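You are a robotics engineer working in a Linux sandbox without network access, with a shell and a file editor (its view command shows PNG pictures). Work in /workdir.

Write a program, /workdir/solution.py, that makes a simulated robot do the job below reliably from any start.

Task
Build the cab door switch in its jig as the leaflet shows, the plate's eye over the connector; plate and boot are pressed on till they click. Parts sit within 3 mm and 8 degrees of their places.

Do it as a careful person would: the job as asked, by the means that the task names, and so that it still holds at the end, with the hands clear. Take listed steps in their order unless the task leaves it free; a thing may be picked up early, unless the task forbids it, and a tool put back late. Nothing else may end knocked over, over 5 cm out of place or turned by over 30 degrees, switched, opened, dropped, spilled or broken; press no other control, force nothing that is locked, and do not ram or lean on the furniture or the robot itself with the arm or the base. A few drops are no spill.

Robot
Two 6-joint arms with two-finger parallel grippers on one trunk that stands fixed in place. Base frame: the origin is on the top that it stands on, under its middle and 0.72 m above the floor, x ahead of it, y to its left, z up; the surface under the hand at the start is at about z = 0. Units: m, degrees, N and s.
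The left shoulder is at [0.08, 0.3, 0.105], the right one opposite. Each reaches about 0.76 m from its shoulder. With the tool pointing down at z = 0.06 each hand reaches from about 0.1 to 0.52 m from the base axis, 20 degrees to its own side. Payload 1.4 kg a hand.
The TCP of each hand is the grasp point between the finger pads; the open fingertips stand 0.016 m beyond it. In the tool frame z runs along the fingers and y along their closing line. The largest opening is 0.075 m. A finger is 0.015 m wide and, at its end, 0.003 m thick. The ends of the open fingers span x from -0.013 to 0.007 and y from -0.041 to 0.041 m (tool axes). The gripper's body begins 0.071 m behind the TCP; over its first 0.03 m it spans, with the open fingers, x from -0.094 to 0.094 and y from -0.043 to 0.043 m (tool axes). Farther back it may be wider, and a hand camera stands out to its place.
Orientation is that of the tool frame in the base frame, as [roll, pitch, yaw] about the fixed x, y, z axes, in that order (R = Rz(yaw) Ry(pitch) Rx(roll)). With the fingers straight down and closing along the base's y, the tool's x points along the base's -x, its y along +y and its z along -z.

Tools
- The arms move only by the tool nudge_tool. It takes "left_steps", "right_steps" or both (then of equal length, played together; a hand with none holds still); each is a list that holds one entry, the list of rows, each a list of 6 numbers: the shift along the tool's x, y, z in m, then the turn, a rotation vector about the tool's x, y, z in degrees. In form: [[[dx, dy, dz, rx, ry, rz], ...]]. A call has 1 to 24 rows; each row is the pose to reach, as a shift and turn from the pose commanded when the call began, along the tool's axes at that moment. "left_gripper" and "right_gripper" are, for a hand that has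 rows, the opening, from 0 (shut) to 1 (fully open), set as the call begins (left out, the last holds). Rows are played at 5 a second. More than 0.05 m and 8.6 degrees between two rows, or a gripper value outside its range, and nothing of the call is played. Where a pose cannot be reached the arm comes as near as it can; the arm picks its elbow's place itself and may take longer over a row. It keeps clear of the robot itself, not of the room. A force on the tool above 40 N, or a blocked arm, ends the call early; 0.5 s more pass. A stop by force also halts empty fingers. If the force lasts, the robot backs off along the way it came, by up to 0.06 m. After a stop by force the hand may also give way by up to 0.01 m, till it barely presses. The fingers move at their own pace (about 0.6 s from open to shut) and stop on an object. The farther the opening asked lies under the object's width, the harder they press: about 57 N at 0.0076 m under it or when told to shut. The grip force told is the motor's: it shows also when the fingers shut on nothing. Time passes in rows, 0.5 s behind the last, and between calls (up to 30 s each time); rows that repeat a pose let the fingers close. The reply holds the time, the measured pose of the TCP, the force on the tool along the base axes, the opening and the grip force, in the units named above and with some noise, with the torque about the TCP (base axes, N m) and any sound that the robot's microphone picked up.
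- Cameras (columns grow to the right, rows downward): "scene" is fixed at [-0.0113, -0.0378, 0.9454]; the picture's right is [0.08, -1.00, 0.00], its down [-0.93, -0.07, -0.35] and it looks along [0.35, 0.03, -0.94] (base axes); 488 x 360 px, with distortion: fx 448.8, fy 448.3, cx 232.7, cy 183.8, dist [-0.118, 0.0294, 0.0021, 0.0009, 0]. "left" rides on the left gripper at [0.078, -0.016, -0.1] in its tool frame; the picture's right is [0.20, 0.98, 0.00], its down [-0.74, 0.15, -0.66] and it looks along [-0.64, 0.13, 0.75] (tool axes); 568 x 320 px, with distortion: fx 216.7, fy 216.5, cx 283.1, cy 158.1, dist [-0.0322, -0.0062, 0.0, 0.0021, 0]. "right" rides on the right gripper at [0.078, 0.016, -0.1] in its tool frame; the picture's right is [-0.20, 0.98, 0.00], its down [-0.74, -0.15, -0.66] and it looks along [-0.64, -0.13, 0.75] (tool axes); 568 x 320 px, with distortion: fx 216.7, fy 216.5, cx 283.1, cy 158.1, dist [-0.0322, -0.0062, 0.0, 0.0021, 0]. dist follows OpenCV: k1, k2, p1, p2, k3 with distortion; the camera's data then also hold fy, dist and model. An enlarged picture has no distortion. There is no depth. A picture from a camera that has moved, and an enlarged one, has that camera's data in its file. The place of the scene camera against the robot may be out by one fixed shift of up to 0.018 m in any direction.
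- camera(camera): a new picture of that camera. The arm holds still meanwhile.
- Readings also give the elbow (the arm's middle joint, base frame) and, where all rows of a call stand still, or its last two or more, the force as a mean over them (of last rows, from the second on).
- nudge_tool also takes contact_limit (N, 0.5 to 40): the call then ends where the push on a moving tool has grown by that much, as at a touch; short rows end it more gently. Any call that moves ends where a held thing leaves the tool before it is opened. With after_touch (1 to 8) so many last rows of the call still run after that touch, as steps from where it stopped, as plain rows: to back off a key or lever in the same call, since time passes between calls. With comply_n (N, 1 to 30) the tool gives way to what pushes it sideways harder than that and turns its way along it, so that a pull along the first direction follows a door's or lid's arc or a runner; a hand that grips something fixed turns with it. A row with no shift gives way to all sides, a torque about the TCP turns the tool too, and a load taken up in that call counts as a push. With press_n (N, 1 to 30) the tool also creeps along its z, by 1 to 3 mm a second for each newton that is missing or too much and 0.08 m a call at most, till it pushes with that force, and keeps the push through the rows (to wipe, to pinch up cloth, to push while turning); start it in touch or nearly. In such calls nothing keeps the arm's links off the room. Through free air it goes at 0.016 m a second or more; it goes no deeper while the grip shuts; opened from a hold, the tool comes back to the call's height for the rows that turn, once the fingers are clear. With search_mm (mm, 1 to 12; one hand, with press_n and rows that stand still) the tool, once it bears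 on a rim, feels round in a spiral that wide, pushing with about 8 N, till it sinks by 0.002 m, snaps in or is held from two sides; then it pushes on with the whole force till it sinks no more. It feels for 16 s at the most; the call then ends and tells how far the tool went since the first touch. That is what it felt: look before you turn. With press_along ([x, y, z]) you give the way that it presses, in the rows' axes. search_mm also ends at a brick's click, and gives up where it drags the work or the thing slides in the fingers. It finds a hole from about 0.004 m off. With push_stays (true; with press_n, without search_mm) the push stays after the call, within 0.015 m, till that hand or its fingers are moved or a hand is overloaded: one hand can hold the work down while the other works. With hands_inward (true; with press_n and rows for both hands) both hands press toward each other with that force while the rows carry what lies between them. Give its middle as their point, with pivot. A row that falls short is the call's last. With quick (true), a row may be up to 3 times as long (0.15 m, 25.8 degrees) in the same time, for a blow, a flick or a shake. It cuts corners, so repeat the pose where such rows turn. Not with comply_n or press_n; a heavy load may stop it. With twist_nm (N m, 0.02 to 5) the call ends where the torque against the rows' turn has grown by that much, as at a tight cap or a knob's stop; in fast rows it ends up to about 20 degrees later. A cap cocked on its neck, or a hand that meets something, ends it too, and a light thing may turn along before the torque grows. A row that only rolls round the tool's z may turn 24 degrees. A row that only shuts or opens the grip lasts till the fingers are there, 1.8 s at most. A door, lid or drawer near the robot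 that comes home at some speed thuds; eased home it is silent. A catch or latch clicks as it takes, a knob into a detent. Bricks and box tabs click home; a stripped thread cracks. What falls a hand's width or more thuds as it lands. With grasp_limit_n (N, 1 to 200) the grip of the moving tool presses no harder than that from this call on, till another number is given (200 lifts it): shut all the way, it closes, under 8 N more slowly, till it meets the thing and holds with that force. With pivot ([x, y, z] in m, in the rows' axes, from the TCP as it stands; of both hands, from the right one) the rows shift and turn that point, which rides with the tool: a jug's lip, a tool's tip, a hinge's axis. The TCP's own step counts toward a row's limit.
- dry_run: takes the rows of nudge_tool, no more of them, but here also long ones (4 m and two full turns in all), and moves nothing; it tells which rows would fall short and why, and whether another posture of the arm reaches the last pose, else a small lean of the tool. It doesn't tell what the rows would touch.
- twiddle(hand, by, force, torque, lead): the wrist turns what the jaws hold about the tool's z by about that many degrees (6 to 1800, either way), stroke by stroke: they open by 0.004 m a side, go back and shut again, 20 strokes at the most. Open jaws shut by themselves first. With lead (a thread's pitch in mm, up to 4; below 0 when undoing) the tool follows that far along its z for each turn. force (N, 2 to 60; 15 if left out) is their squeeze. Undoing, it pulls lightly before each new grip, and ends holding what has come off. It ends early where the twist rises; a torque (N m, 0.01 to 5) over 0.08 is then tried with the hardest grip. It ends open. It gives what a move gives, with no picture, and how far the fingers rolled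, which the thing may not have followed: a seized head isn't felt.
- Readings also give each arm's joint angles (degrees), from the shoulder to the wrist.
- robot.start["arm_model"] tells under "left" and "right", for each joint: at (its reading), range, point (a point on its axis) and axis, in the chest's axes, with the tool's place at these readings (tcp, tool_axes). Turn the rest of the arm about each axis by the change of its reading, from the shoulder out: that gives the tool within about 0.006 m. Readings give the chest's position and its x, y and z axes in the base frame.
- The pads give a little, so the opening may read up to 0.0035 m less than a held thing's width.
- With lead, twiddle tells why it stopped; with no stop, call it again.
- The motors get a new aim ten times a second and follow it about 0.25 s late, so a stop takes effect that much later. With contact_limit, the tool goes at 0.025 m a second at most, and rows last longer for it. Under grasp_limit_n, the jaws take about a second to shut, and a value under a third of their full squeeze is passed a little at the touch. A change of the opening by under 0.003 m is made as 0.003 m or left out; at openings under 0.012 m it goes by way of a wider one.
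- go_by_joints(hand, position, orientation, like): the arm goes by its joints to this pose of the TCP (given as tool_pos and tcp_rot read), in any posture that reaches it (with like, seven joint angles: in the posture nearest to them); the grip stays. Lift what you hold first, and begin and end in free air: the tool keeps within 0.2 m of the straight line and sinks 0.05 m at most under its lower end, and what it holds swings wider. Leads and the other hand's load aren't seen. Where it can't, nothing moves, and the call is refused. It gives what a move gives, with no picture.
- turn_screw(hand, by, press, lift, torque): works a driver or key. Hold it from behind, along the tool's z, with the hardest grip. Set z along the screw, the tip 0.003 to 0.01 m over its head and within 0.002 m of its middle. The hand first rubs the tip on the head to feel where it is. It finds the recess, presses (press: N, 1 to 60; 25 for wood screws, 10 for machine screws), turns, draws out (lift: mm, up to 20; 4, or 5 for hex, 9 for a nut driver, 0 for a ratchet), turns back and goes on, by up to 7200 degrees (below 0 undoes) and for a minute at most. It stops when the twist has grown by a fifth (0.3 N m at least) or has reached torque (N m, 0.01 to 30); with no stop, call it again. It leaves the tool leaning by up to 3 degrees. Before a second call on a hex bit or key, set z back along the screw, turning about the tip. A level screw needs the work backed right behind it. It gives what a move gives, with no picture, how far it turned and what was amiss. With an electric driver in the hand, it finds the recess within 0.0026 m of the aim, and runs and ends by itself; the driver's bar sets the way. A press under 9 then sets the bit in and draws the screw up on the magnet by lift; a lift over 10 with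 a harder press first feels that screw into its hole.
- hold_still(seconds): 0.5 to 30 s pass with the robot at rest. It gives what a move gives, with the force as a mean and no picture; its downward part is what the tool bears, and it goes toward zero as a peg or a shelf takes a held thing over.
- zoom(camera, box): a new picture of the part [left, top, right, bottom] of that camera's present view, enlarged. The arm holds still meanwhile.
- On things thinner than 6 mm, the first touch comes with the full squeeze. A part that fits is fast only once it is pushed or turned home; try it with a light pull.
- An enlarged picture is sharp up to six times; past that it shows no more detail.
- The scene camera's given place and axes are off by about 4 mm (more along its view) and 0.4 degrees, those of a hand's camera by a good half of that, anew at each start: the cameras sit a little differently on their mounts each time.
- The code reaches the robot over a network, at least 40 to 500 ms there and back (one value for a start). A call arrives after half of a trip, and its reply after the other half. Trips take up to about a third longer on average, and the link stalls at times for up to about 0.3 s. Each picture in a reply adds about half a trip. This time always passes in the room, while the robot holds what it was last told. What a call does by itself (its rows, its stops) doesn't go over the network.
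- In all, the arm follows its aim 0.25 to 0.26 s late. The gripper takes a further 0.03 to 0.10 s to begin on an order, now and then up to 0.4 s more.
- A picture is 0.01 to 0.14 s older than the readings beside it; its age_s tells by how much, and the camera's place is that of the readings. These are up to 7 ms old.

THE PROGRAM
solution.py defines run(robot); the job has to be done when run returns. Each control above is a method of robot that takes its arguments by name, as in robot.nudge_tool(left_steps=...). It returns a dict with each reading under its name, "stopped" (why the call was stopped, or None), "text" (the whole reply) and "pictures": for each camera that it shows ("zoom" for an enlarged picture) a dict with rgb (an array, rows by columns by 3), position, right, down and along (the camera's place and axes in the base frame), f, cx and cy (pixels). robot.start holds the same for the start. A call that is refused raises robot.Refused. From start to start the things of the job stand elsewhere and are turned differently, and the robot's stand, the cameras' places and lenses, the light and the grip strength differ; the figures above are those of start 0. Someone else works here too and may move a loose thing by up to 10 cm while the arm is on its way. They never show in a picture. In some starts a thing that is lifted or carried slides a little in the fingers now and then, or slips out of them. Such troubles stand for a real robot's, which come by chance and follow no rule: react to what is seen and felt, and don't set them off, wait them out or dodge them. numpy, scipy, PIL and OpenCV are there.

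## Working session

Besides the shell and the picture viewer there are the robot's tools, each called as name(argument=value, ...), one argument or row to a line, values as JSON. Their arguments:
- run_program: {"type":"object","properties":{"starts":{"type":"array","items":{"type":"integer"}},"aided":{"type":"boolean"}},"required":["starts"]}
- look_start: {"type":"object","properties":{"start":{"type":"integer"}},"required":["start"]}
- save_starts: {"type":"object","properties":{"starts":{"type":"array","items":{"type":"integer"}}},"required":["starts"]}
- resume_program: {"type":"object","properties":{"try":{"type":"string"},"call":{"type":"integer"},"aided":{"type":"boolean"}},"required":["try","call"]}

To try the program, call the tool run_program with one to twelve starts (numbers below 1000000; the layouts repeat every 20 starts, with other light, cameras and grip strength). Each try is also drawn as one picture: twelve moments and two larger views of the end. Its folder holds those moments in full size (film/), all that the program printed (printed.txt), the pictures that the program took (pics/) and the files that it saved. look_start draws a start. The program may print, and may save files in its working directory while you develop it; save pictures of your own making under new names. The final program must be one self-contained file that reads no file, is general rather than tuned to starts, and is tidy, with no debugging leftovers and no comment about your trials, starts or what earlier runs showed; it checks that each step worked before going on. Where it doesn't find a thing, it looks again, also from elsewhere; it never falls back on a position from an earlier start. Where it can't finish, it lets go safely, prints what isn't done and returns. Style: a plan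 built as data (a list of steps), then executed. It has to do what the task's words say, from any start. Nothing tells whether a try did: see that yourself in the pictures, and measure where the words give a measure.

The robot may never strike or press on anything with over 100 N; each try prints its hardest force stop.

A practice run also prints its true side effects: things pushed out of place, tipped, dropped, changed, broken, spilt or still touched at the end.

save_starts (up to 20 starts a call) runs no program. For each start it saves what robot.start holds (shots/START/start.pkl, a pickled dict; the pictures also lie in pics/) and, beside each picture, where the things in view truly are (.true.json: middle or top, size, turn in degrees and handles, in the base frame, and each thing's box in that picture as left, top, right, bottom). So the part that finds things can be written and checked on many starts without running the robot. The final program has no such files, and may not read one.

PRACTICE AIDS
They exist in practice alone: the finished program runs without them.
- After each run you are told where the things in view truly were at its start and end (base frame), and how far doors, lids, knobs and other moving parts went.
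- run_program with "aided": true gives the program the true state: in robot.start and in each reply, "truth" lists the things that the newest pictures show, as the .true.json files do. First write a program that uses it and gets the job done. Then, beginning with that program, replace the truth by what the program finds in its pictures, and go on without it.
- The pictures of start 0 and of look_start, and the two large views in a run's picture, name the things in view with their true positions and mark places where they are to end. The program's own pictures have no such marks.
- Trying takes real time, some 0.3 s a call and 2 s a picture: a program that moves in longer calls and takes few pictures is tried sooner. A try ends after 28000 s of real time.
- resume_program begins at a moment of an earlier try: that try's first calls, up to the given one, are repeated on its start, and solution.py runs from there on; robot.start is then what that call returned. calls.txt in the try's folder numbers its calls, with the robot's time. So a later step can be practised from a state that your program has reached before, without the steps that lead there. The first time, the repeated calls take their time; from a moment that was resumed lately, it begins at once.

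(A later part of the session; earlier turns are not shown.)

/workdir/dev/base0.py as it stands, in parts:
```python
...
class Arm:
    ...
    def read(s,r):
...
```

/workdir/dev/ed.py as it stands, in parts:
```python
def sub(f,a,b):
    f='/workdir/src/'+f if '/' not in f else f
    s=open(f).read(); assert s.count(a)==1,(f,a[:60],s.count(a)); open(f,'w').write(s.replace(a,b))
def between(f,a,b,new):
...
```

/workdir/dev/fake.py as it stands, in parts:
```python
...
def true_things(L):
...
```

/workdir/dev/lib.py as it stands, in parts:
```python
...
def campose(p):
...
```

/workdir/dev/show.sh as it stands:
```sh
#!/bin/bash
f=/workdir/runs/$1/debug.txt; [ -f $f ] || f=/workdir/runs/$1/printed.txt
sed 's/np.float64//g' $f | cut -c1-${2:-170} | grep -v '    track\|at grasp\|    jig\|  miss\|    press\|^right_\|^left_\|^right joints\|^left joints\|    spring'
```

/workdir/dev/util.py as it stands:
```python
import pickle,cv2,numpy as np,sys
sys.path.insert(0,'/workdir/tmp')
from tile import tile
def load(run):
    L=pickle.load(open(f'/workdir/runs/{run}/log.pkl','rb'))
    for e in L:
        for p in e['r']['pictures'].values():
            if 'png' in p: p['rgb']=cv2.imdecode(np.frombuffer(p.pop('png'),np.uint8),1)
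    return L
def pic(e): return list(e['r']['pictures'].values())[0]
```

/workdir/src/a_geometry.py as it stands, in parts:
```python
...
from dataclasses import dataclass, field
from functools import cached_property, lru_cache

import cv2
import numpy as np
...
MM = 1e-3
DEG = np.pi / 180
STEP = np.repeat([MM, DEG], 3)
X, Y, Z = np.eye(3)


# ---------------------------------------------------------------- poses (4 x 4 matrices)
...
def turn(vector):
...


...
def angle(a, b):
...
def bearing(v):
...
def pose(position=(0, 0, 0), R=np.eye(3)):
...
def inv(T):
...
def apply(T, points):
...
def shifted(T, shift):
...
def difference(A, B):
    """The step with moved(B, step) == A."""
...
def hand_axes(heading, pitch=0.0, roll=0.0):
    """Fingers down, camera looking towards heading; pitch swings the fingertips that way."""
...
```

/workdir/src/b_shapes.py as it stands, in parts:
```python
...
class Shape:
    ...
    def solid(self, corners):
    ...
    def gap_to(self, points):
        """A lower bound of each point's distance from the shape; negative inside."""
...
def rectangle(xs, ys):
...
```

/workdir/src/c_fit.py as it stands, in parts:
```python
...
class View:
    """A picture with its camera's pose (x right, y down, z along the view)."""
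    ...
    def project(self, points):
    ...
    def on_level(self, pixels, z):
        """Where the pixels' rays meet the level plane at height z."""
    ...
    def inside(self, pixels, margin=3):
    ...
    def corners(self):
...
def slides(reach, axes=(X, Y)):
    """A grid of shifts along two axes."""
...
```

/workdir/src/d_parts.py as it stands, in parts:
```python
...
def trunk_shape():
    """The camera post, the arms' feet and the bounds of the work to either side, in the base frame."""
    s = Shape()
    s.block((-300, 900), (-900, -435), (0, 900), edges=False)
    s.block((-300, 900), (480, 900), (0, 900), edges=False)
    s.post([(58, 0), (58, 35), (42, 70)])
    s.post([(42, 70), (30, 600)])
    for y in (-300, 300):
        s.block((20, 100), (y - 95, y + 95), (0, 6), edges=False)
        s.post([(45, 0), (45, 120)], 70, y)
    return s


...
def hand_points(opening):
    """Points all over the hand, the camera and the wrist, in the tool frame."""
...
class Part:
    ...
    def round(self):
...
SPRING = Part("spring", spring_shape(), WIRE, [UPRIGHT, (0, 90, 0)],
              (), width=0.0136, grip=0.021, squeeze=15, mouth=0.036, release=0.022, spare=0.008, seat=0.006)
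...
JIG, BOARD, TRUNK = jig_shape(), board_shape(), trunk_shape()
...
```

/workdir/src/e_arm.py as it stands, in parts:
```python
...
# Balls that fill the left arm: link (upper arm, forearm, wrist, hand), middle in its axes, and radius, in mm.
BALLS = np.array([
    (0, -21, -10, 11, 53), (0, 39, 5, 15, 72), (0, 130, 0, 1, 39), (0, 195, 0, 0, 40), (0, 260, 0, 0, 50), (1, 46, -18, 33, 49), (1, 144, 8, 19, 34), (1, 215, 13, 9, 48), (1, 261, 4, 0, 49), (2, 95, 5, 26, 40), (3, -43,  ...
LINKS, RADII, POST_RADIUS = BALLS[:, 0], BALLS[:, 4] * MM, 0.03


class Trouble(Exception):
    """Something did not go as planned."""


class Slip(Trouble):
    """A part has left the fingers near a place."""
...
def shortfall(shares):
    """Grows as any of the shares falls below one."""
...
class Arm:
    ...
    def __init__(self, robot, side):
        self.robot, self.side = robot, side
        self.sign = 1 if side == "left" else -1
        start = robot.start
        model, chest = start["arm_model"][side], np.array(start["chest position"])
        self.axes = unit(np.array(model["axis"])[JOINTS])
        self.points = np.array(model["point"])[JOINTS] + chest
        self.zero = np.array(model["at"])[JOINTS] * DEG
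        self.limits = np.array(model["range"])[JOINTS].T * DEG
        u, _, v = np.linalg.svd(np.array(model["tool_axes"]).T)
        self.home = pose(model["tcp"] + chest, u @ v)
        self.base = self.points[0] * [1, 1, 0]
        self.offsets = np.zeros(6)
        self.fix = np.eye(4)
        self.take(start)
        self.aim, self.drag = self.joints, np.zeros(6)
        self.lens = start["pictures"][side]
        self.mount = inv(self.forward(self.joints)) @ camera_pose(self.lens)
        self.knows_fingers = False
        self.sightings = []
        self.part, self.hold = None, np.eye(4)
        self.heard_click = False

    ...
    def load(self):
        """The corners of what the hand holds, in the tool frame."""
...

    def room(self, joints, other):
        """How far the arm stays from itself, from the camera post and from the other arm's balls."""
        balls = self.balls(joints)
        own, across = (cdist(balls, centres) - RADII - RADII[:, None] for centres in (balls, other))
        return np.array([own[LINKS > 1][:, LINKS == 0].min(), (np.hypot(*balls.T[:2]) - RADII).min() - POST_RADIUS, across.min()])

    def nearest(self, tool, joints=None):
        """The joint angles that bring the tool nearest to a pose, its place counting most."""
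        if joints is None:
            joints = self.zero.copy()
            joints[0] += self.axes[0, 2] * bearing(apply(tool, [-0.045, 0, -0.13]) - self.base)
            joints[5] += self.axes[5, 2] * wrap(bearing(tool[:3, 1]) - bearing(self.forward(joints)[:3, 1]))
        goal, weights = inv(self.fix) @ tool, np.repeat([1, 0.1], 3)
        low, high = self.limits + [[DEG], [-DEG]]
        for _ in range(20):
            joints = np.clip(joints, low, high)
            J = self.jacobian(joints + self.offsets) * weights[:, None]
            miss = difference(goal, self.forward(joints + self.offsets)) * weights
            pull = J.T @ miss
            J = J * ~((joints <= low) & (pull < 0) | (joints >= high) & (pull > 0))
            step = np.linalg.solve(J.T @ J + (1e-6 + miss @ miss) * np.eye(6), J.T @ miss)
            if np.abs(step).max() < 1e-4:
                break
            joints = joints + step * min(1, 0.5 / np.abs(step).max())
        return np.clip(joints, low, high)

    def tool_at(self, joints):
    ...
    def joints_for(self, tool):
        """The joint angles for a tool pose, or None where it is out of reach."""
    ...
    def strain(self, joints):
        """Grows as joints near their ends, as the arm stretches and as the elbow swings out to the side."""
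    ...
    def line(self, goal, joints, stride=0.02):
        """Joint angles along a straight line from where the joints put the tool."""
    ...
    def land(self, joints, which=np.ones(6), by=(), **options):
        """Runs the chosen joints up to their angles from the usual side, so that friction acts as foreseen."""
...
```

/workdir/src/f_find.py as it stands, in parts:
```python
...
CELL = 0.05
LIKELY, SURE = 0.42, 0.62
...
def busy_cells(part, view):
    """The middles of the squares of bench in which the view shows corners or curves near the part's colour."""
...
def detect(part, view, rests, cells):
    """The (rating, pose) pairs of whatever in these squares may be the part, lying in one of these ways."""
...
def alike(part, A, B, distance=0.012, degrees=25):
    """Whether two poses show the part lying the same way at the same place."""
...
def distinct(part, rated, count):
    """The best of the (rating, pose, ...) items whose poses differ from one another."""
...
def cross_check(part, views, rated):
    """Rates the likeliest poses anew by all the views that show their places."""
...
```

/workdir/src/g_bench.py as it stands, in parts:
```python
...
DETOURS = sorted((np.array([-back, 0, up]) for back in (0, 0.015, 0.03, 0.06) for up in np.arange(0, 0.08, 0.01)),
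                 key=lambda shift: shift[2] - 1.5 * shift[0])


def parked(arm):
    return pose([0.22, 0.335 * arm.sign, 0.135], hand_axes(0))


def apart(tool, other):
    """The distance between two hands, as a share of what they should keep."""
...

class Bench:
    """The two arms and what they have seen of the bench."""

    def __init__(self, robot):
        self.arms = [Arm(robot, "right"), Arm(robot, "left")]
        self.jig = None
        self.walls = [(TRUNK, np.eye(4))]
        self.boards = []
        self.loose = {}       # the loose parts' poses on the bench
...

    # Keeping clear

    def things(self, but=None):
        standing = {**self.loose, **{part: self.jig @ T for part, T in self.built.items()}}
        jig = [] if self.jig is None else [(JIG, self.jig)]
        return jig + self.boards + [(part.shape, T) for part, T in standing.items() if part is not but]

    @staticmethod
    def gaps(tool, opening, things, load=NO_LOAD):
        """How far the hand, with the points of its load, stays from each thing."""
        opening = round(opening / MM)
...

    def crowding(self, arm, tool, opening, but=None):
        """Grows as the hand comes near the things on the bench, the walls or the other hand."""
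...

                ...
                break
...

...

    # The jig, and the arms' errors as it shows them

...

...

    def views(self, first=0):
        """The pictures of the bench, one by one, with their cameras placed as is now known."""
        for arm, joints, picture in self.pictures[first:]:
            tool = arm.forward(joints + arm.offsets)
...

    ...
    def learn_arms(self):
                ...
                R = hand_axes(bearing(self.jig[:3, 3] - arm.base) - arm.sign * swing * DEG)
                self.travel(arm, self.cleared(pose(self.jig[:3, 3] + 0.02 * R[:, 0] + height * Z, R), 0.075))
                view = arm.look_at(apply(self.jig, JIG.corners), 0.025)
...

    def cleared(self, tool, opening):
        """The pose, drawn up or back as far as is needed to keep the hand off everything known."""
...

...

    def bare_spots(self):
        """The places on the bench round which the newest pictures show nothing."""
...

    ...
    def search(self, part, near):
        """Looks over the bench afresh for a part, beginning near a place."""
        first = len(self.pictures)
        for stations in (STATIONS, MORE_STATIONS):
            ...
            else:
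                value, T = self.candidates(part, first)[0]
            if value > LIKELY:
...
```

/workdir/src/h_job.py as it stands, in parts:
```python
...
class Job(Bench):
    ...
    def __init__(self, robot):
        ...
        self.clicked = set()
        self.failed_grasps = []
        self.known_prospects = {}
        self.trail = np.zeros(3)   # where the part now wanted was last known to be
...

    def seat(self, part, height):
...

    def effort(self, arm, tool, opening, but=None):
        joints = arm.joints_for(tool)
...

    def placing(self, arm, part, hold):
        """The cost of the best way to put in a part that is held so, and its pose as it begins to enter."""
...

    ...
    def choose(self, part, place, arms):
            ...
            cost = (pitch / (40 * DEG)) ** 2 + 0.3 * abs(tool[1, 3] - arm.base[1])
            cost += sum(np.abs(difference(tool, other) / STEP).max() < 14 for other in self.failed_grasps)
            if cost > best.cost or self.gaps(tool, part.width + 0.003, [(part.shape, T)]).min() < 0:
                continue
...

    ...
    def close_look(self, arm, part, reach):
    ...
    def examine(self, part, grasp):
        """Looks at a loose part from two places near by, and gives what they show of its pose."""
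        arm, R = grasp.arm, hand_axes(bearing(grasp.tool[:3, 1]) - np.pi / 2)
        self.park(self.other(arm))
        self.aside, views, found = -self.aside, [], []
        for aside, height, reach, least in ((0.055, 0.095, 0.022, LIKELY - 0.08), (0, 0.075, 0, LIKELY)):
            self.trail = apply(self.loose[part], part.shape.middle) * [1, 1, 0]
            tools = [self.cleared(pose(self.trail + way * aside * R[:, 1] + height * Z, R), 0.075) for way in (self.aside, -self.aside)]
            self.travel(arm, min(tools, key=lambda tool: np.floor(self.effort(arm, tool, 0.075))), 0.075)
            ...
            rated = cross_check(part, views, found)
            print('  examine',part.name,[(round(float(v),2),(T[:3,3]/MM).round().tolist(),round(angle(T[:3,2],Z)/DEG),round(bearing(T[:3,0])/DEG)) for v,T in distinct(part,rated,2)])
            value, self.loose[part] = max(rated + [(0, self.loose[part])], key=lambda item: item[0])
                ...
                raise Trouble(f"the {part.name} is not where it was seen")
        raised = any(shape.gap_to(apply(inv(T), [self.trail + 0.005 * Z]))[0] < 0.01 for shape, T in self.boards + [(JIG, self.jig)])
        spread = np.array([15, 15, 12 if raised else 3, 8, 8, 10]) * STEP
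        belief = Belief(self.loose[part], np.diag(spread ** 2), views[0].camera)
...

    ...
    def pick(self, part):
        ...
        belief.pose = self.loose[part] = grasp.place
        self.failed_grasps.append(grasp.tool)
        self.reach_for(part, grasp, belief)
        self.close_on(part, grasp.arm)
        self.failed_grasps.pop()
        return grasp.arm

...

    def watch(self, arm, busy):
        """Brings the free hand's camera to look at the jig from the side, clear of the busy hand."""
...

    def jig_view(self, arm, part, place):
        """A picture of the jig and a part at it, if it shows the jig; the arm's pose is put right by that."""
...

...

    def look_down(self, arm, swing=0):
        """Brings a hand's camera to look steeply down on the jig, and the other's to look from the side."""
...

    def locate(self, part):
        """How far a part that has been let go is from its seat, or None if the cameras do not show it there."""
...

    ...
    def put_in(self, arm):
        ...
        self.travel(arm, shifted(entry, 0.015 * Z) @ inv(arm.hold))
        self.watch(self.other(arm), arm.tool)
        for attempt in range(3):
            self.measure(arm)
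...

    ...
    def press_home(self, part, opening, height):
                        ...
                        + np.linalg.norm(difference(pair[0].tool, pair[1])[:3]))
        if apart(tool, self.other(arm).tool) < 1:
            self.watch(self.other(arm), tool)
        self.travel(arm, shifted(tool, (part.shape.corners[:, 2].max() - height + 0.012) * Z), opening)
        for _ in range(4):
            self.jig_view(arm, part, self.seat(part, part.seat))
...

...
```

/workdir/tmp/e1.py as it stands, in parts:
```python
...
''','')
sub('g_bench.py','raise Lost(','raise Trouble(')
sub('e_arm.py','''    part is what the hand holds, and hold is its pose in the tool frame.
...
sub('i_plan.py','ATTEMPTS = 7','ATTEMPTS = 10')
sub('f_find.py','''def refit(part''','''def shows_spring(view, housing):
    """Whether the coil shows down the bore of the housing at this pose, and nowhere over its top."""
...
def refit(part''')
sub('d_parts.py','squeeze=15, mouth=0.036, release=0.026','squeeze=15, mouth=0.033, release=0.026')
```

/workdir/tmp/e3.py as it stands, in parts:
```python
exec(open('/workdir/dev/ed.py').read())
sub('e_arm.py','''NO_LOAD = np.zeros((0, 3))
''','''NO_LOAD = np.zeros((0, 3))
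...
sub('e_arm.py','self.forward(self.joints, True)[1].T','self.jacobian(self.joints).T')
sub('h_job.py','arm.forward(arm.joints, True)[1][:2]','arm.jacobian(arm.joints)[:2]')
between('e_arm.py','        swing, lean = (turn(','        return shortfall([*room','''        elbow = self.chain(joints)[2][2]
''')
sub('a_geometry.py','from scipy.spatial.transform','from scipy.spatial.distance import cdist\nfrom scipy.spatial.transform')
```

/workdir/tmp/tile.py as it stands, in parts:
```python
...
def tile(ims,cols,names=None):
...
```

View /workdir/start0/pics/000_scene.png

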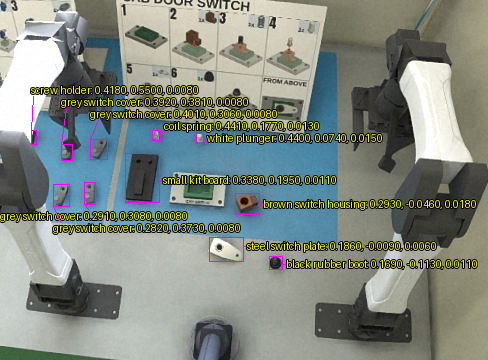

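```bash
cd /workdir; bash dev/show.sh 017_start139 | head -32; cat > tmp/s3.py <<'E'
exec(open('/workdir/dev/lib.py').read())
L=load('017_start139'); ims=[];names=[]
for i,e in enumerate(L[:120]):
    if e['tag']=='zoom':
        p=pic(e); v=View(p,campose(p)); px=v.project(np.array([0.397,0.099,0.023]))
        if v.inside(px,5) and len(ims)<12:
            x,y=px.astype(int); im=np.pad(p['rgb'][:,:,::-1],((80,80),(80,80),(0,0)))[y:y+160,x:x+160]
            ims.append(cv2.resize(im,None,fx=1.7,fy=1.7,interpolation=cv2.INTER_CUBIC)); names.append(str(i))
cv2.imwrite('/workdir/tmp/a.png',tile(ims,4,names)); print(true_things(L)['small kit board'] if 'true_things' in globals() else [t for e in L for t in e['r'].get('truth',[]) if 'board' in t['name']][0])
E
python3 tmp/s3.py
```

```text
find the jig 0.0 0.0
measure the arms against the jig 42.5 27.2
find the parts 62.9 78.5
  candidates housing [(0.64, [307.0, 81.0, 36.0], 180), (0.57, [304.0, 84.0, 0.0], 0)]
  candidates spring [(0.82, [420.0, 99.0, 1.0], 2), (0.64, [438.0, 94.0, 8.0], 91)]
  candidates plunger [(0.88, [406.0, -41.0, -1.0], 1), (0.41, [268.0, 282.0, 0.0], 2)]
  candidates plate [(0.74, [306.0, 166.0, 10.0], 12), (0.38, [303.0, 169.0, 14.0], 13)]
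  candidates boot [(0.8, [327.0, -152.0, -2.0], 2), (0.26, [450.0, 69.0, 2.0], 1)]
put the housing into the pocket 62.9 78.5
  examine housing [(0.75, [305.0, 85.0, -1.0], 0, 7), (0.42, [305.0, 85.0, 34.0], 180, 7)]
  examine housing [(0.8, [303.0, 84.0, -1.0], 1, 8), (0.49, [303.0, 84.0, 35.0], 179, 7)]
grasp housing left 0.13 [303.  84.  38.] tilt 1 head 7
  opening 27.2 33.9
  watch 0.8 [ 229. -244.  177.] 1.09
  fit housing 0.71 398 [(0.71), (0.65)] [ 0.1 -0.3  1.1  0.8 -0.3  1. ]
  fit housing 0.66 404 [(0.66), (0.66)] [ 0.  -0.2 -0.2 -1.  -0.2 -0.3]
  dipped [-0.7  0.1 -4.5 -0.5  0.2 -0.5] [-0.2  0.3  0. ]
  lowered [-0.4 -0.2  0.6  0.1 -0.   0.2] [ 0.9 -0.8  1.7]
  fit housing 0.74 452 [(0.74), (0.74)] [-0.4 -0.5  0.6 -0.5  0.3 -0.5]
sits housing [-0.4 -0.5  0.6 -0.5  0.3 -0.5] False
put the spring into the bore 139.0 152.3
  examine spring [(0.0, [406.0, 108.0, 2.0], 1, 0)]
  the spring is not where it was seen
  candidates spring [(0.66, [302.0, -42.0, 8.0], 90), (0.64, [420.0, 99.0, 3.0], 3)]
  examine spring []
  the spring is not where it was seen
  watch 0.75 [219. 127. 158.] 0.98
  watch 0.75 [219. 127. 158.] 0.98
sits spring None False
  candidates spring [(0.42, [301.0, -38.0, 9.0], 90), (0.4, [321.0, -147.0, -0.0], 1)]
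  candidates spring [(0.47, [324.0, -155.0, 1.0], 1), (0.34, [306.0, -89.0, 7.0], 90)]
  candidates spring []
{'name': 'small kit board', 'centre': [0.401, 0.083, 0.011], 'size': [0.06, 0.11, 0.022], 'yaw': -84.0, 'tilt': 0, 'foot_top_z': [0.0, 0.022]}
```

View /workdir/tmp/a.png

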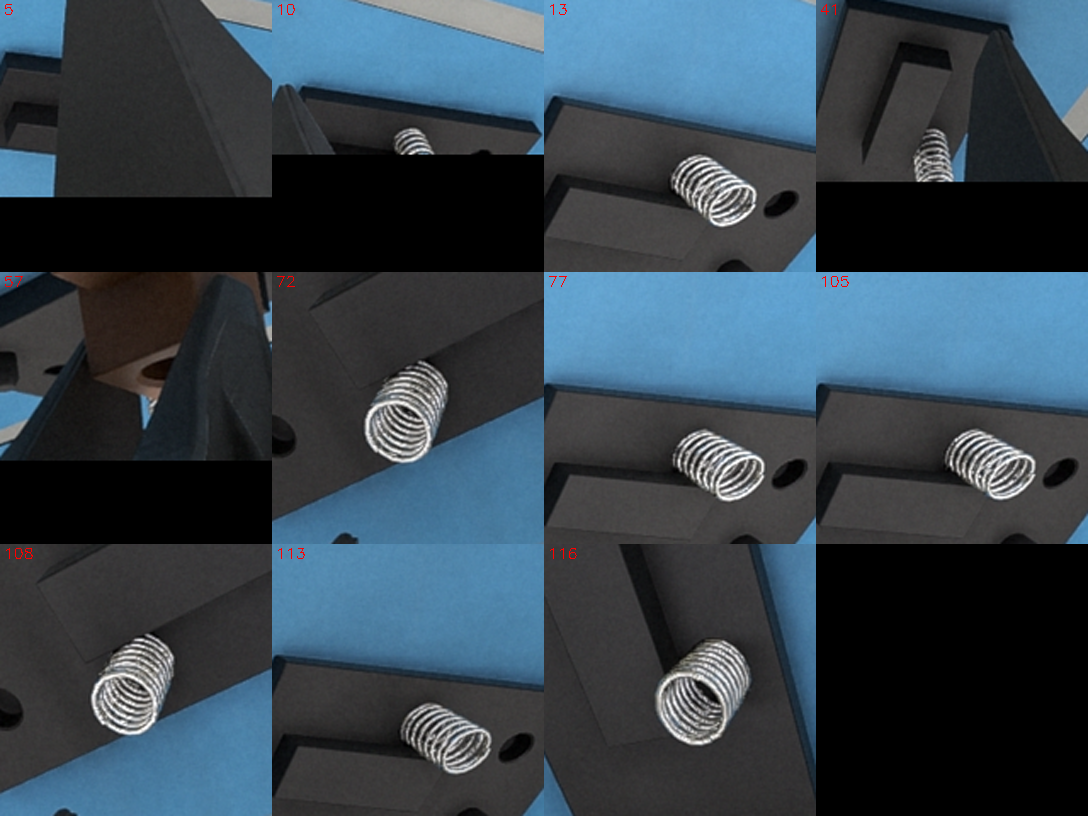

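```bash
cd /workdir; cat > tmp/e4.py <<'E'
exec(open('/workdir/dev/ed.py').read())
between('e_arm.py','BALLS = np.array([','\n\nclass Trouble','''BALLS = np.array([
    (0, -21, -5, 15, 55), (0, 32, 4, 5, 59), (0, 98, 0, 0, 39), (0, 150, 0, 0, 38), (0, 200, 0, 0, 40), (0, 258, 0, 0, 48),
    (1, 44, -10, 30, 49), (1, 100, 2, 29, 31), (1, 146, 4, 21, 32), (1, 203, 0, 12, 39), (1, 255, -3, -3, 47),
    (2, 79, 3, 32, 34), (2, 107, 0, 23, 32),
    (3, -46, 0, -151, 32), (3, -93, -7, -96, 9), (3, -97, 46, -61, 1), (3, -88, -55, -71, 7), (3, -39, 37, -72, 4),
    (3, -42, -42, -83, 7), (3, 0, 36, -74, 6), (3, 6, -30, -69, 3), (3, 86, -17, -110, 9), (3, 26, -9, -115, 5),
    (3, 3, 48, -22, 8), (3, -4, -39, -29, 18), (3, -11, 0, -4, 9)])
LINKS, RADII = BALLS[:, 0], BALLS[:, 4] * MM
ROOM = 16 * MM
''')
between('e_arm.py','    def room(self','    def nearest','''    def room(self, joints, others):
        """How far the arm stays from itself, from the leaning camera post and from each set of other balls."""
        balls = self.balls(joints)
        own, *across = (cdist(balls, centres) - RADII - RADII[:, None] for centres in (balls, *others))
        post = np.hypot(balls[:, 0] - 0.049 + 0.46 * balls[:, 2], balls[:, 1]) - 0.027 - RADII
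        return np.array([own[LINKS > 1][:, LINKS == 0].min(), post.min(), *(gaps.min() for gaps in across)])

''')
sub('e_arm.py','''        self.knows_fingers = False
''','''        self.parked = pose([0.22, 0.335 * self.sign, 0.135], hand_axes(0))
        self.parked_balls = self.balls(self.nearest(self.parked))
        self.mishaps = []     # tool poses at which something has gone wrong
        self.knows_fingers = False
''')
sub('d_parts.py','''    s.post([(42, 70), (30, 600)])
''','''    s.solid([(x + dx, y, z) for x, z in ((5, 70), (-230, 600)) for dx, y in rectangle((-28, 28), (-24, 24))])
''')
between('g_bench.py','def parked(arm)','class Bench','''NUDGES = np.array(list(itertools.product(range(-3, 3), range(-2, 3), range(3)))) * 0.02
BULGES = [np.zeros(3)] + [turn(k * np.pi / 4 * Z) @ (size * X) for size in (0.04, 0.08, 0.13) for k in range(8)]
LEVELS = (0.01, 0.024, 0.048)


def first(item):
    return item[0]


''')
sub('g_bench.py','''key=lambda shift: shift[2] - 1.5 * shift[0])


''','''key=lambda shift: shift[2] - 1.5 * shift[0])
''')
between('g_bench.py','    def things(self','    @staticmethod\n    def gaps','''    def fixtures(self, but=None):
        jig = [] if self.jig is None else [(JIG, self.jig)]
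        return jig + self.boards + [(part.shape, self.jig @ T) for part, T in self.built.items() if part is not but]

    def things(self, but=None):
        return self.fixtures(but) + [(part.shape, T) for part, T in self.loose.items() if part is not but]

    def fixture_gap(self, points):
        return np.min([shape.gap_to(apply(inv(T), points)) for shape, T in self.fixtures()], axis=0)

''')
between('g_bench.py','    def crowding(self','    # The jig, and','''    def effort(self, arm, tool, opening, but=None, others=None, margin=0.005):
        """Grows as a pose strains the arm or brings it near anything; the other arm is parked unless its balls are given."""
        joints = arm.joints_for(tool)
        if joints is None:
            return np.inf
        near = [(shape, T) for shape, T in self.things(but) if np.linalg.norm(T[:3, 3] - tool[:3, 3]) < 0.2]
        hand = apply(tool, hand_points(round(opening / MM)))
        shares = [*self.gaps(tool, opening, near) / margin, *self.gaps(tool, opening, self.walls) / 0.02,
                  hand[np.linalg.norm(hand - tool[:3, 3], axis=1) > 0.03, 2].min() / 0.005,
                  *arm.room(joints, others or [self.other(arm).parked_balls]) / ROOM]
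        mishaps = sum(np.abs(difference(tool, other) / STEP).max() < 14 for other in arm.mishaps)
        return arm.strain(joints) + 0.05 * joints[5] ** 2 + 4 * shortfall(shares) + mishaps

    def vantage(self, arm, tools):
        """An easy pose from which to look: one of these, the first ones for choice, or one close by."""
        best = (np.inf, tools[0])
        options = [(12 * np.linalg.norm(shift) + 0.15 * k, shifted(tool, shift)) for k, tool in enumerate(tools) for shift in NUDGES]
        for extra, tool in sorted(options, key=first):
            if extra < best[0] - 0.15:
                best = min(best, (extra + self.effort(arm, tool, 0.075, margin=0.018), tool), key=first)
        return best[1]

    # Moving about

    def swerve(self, arm, poses, seeds, opening):
        """The poses of a straight way, bowed aside as far as is needed to keep the robot clear of itself."""
        other = self.other(arm)
        balls, options = [other.balls(other.joints)], []
        for bulge in BULGES:
            way = [shifted(T, np.sin(a) * bulge) for T, a in zip(poses, np.linspace(0, np.pi, len(poses)))]
            rooms = np.array([arm.room(arm.nearest(T, joints), balls) for T, joints in zip(way, seeds)])
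            lack = shortfall((rooms - np.minimum(rooms[[0, -1]].min(axis=0) - ROOM, 0)) / ROOM)
            if not bulge.any() and lack < 0.1:
                return way
            lack += 0.3 * shortfall([self.gaps(T, opening, self.walls).min() / 0.02 for T in way[1::2]])
            options.append((lack + 3 * np.linalg.norm(bulge), way))
        return min(options, key=first)[1]

    def route(self, arm, goal, opening):
        """Joint angles on a way to the goal that keeps the hand and its load above and off everything known."""
        last, load = arm.nearest(goal), arm.load
        start, end = arm.tool[:3, 3], goal[:3, 3]
        count = int(max(np.linalg.norm(end - start) / 0.026, np.abs(last - arm.joints).max() / (6 * DEG))) + 2
        seeds = np.linspace(arm.joints, last, count)
        poses = [pose(place, arm.tool_at(joints)[:3, :3]) for place, joints in zip(np.linspace(start, end, count), seeds)]
        poses = self.swerve(arm, poses, seeds, opening)
        floor = 0.04 if len(load) else 0.055 if self.loose else 0.105
        obstacles, detours = self.things() + self.walls, []
        for T in poses:
            lift = max(floor - apply(T, np.vstack([hand_points(round(opening / MM)), load]))[:, 2].min(), 0) * Z
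            shifts = DETOURS if T[0, 3] > 0.18 else [shift for shift in DETOURS if shift[0] == 0]
            clear = (shift for shift in shifts if self.gaps(shifted(T, lift + shift), opening, obstacles, load).min() > 0.014)
            detours.append(np.abs(lift + next(clear, 0.03 * Z)))
        detours = maximum_filter1d(np.array(detours), 5, axis=0) * [-1, 1, 1]
        path = arm.line(shifted(poses[0], detours[0]), arm.joints)
        path += [arm.nearest(shifted(T, shift), joints) for T, shift, joints in zip(poses, detours, seeds)][1:]
        return path + arm.line(goal, path[-1])[:-1] + [arm.nearest(goal, last)]

    def travel(self, arm, goal, opening=None):
        arm.fix = np.eye(4)
        for _ in range(2):
            *by, joints = self.route(arm, goal, max(arm.opening, opening or 0))
            arm.land(joints, by=by, opening=opening)
            if np.linalg.norm(difference(arm.tool, arm.tool_at(joints))[:3]) < 0.02:
                return
            if arm.reply["stopped"]:
                break
        arm.mishaps.append(goal)
        raise Trouble(f"the {arm.side} hand was held up on its way")

    def park(self, arm):
        arm.fix = np.eye(4)
        if np.abs(difference(arm.tool_at(arm.nearest(arm.parked)), arm.tool) / STEP).max() > 15:
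            self.travel(arm, arm.parked)

''')
sub('g_bench.py','self.cleared(pose(self.jig[:3, 3] + 0.02 * R[:, 0] + height * Z, R), 0.075)','self.vantage(arm, [pose(self.jig[:3, 3] + 0.02 * R[:, 0] + height * Z, R)])')
between('g_bench.py','    def cleared(self','    def bare_spots','''    def spot(self, part, view, rests, cells):
        """What may be the part in these squares of bench, or on top of the things that stand in front of them."""
        cells, grid = np.reshape(cells, (-1, 3)), slides(0.6 * CELL)[::37]
        raised = [cell for level in LEVELS for cell in cells + (view.eye - cells) * level / view.eye[2]
                  if np.any((self.fixture_gap(cell + grid - 0.004 * Z) < 0) & (self.fixture_gap(cell + grid + 0.004 * Z) > 0))]
        return self.weighed(part, detect(part, view, rests, cells) + detect(part, view, rests, raised))

    def weighed(self, part, rated):
        """The ratings, less for poses in which the part would hang in the air or lie inside something."""
        def soundness(T):
            points = apply(T, np.vstack([part.shape.inner, part.shape.corners]))
            gaps = self.fixture_gap(points)
            return (gaps > -0.0015).mean() * np.interp(min(gaps.min(), points[:, 2].min()), [0.005, 0.012], [1, 0.5])
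        return [(value * soundness(T), T) for value, T in rated]

    def candidates(self, part, since=0):
        """What may be the part in the pictures, best first; odd ways of lying are tried when the usual one fails."""
        def doubted(rated):
            return [(value - 0.2 * sum(other is part and alike(part, T, place, 0.02, 180) for other, place in self.let_downs), T)
                    for value, T in self.weighed(part, rated)]
        found, best = [], []
        for rests in ([part.rests] if part is SPRING else [part.rests[:1], part.rests[1:]]):
            found += [hit for view in self.views(since) for hit in self.spot(part, view, rests, busy_cells(part, view))]
            best = distinct(part, doubted(cross_check(part, self.views(since), found)), 2)
            if best and best[0][0] > SURE:
                break
        print('  candidates',part.name,[(round(float(v),2),(T[:3,3]/MM).round().tolist(),round(angle(T[:3,2],Z)/DEG)) for v,T in best])
        return best + [(0.0, None)]

''')
sub('g_bench.py','def views(self, first=0)','def views(self, since=0)')
sub('g_bench.py','self.pictures[first:]','self.pictures[since:]')
sub('g_bench.py','first = len(self.pictures)','since = len(self.pictures)')
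sub('g_bench.py','self.candidates(part, first)','self.candidates(part, since)')
# job
between('h_job.py','    def effort(self','    def placing','')
sub('h_job.py','        self.failed_grasps = []\n','')
sub('h_job.py','''            cost += sum(np.abs(difference(tool, other) / STEP).max() < 14 for other in self.failed_grasps)
''','')
sub('h_job.py','self.failed_grasps.append(grasp.tool)','grasp.arm.mishaps.append(grasp.tool)')
sub('h_job.py','self.failed_grasps.pop()','grasp.arm.mishaps.pop()')
between('h_job.py','            tools = [self.cleared(pose(self.trail','''            print('  examine''','''            middle = apply(self.loose[part], part.shape.middle)
            self.trail = middle * [1, 1, 0]
            tools = [pose(middle + way * aside * R[:, 1] - height * R[:, 2], R) for R in axes for way in (self.aside, -self.aside)]
            self.travel(arm, self.vantage(arm, tools), 0.075)
            views.append(self.close_look(arm, part, 0.022 + reach))
            level = views[-1].on_level(views[-1].project(middle), 0.01)[0] * [1, 1, 0]
            cells = np.unique([level + (x, y, 0) for x, y in rectangle((-reach, reach), (-reach, reach))], axis=0)
            found += self.spot(part, views[-1], part.rests, cells)
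            rated = self.weighed(part, cross_check(part, views, found))
''')
sub('h_job.py','''            self.trail = apply(self.loose[part], part.shape.middle) * [1, 1, 0]
''','')
sub('h_job.py','''        arm, R = grasp.arm, hand_axes(bearing(grasp.tool[:3, 1]) - np.pi / 2)
''','''        arm, heading = grasp.arm, bearing(grasp.tool[:3, 1]) - np.pi / 2
        axes = [hand_axes(heading), grasp.tool[:3, :3]]
''')
sub('h_job.py','((0.055, 0.095, 0.022, LIKELY - 0.08), (0, 0.075, 0, LIKELY))','((0.055, 0.085, 0.022, LIKELY - 0.08), (0, 0.065, 0, LIKELY))')
between('h_job.py','        raised = any(shape','        spread = np.array([15','''        raised = self.fixture_gap(apply(self.loose[part], part.shape.corners)).min() < 0.006
''')
between('h_job.py','    def watch(self','    def jig_view','''    def watch(self, arm, *busy):
        """Brings the free hand's camera to look at the jig from the side, clear of the other arm and these poses of it."""
        other, options = self.other(arm), []
        balls = [other.balls(joints) for joints in (other.joints, *map(other.nearest, busy))]
        for azimuth, distance, pitch in itertools.product(np.arange(50, 165, 10) * DEG, (0.28, 0.32, 0.36), (40, 28, 15)):
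            R = hand_axes(np.pi + arm.sign * azimuth, pitch * DEG)
            eye = self.jig[:3, 3] + 0.05 * Z + distance * np.array([np.cos(azimuth), arm.sign * np.sin(azimuth), 0.42])
            tool = pose(eye - R @ arm.mount[:3, 3], R)
            cost = 2 * distance + 0.5 * (azimuth - 105 * DEG) ** 2 + 0.01 * (40 - pitch)
            options.append((cost + self.effort(arm, tool, 0.075, others=[*balls, balls[-1] + [0, 0.02 * arm.sign, 0]], margin=0.02), tool))
        cost, tool = min(options, key=first)
        print('  watch',round(cost,2),(tool[:3,3]/MM).round(),round(angle(tool[:3,2],-Z)/DEG))
        if cost > 4:
            self.park(arm)
        elif np.abs(difference(tool, arm.tool) / STEP).max() > 20:
            self.travel(arm, tool, 0.075)

''')
between('h_job.py','    def look_down(self','    def locate','''    def look_down(self, arm):
        """Brings a hand's camera to look steeply down on the jig, and the other's to look from the side."""
        heading = bearing(self.jig[:3, 3] - arm.base)
        tool = self.vantage(arm, [pose(self.jig[:3, 3] + 0.115 * Z, hand_axes(heading + a * DEG)) for a in (0, -30, 30)])
        self.park(self.other(arm))
        self.travel(arm, tool, 0.075)
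        self.watch(self.other(arm))

''')
sub('h_job.py','''        self.watch(self.other(arm), arm.tool)
''','''        self.watch(self.other(arm), self.seat(part, part.release) @ inv(self.seat(part, part.mouth)) @ entry @ inv(arm.hold))
''')
sub('h_job.py','''        if apart(tool, self.other(arm).tool) < 1:
            self.watch(self.other(arm), tool)
        self.travel(arm, shifted(tool, (part.shape.corners[:, 2].max() - height + 0.012) * Z), opening)
''','''        other = self.other(arm)
        if arm.room(arm.nearest(tool), [other.balls(other.joints)])[2] < ROOM:
            self.park(other)
        self.travel(arm, shifted(tool, (part.shape.corners[:, 2].max() - height + 0.012) * Z), opening)
        self.watch(other, tool)
''')
sub('h_job.py','''self.seat(part, part.release) @ inv(self.seat(part, part.mouth)) @ entry @ inv(arm.hold))''','''shifted(entry, (part.release - part.mouth) * Z) @ inv(arm.hold))''')
import re
for f in ('f_find.py','h_job.py'):
    s=open('/workdir/src/'+f).read(); s=re.sub(r'key=lambda (item|option): \1\[0\]','key=first',s); open('/workdir/src/'+f,'w').write(s)
sub('g_bench.py','''def first(item):
    return item[0]


''','')
sub('a_geometry.py','''X, Y, Z = np.eye(3)
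''','''X, Y, Z = np.eye(3)
first = itemgetter(0)
''')
sub('a_geometry.py','from functools import cached_property, lru_cache\n','from functools import cached_property, lru_cache\nfrom operator import itemgetter\n')
E
python3 tmp/e4.py; grep -n "\bfirst\b" src/[b-i]*.py | grep -v "key=first" | cut -c1-170; grep -n "parked(\|apart(\|cleared\|crowding" src/*.py; bash dev/mk.sh
```

```text
src/b_shapes.py:82:        points, tangents, first, second = self.edges.transpose(1, 0, 2)
src/b_shapes.py:83:        shows = (first * (eye - points)).sum(axis=1) * (second * (eye - points)).sum(axis=1) <= 0
src/d_parts.py:148:    rests: list       # rotation vectors (degrees) to the ways it lies, the usual way first
src/e_arm.py:177:        for first in range(0, len(aims), 24):
src/e_arm.py:178:            chunk, back = aims[first:first + 24], inv(self.forward(self.aim))
src/g_bench.py:65:        """An easy pose from which to look: one of these, the first ones for choice, or one close by."""
src/g_bench.py:223:        """What may be the part in the pictures, best first; odd ways of lying are tried when the usual one fails."""
src/e_arm.py:53:    a click till it is cleared.
1950 solution.py
```

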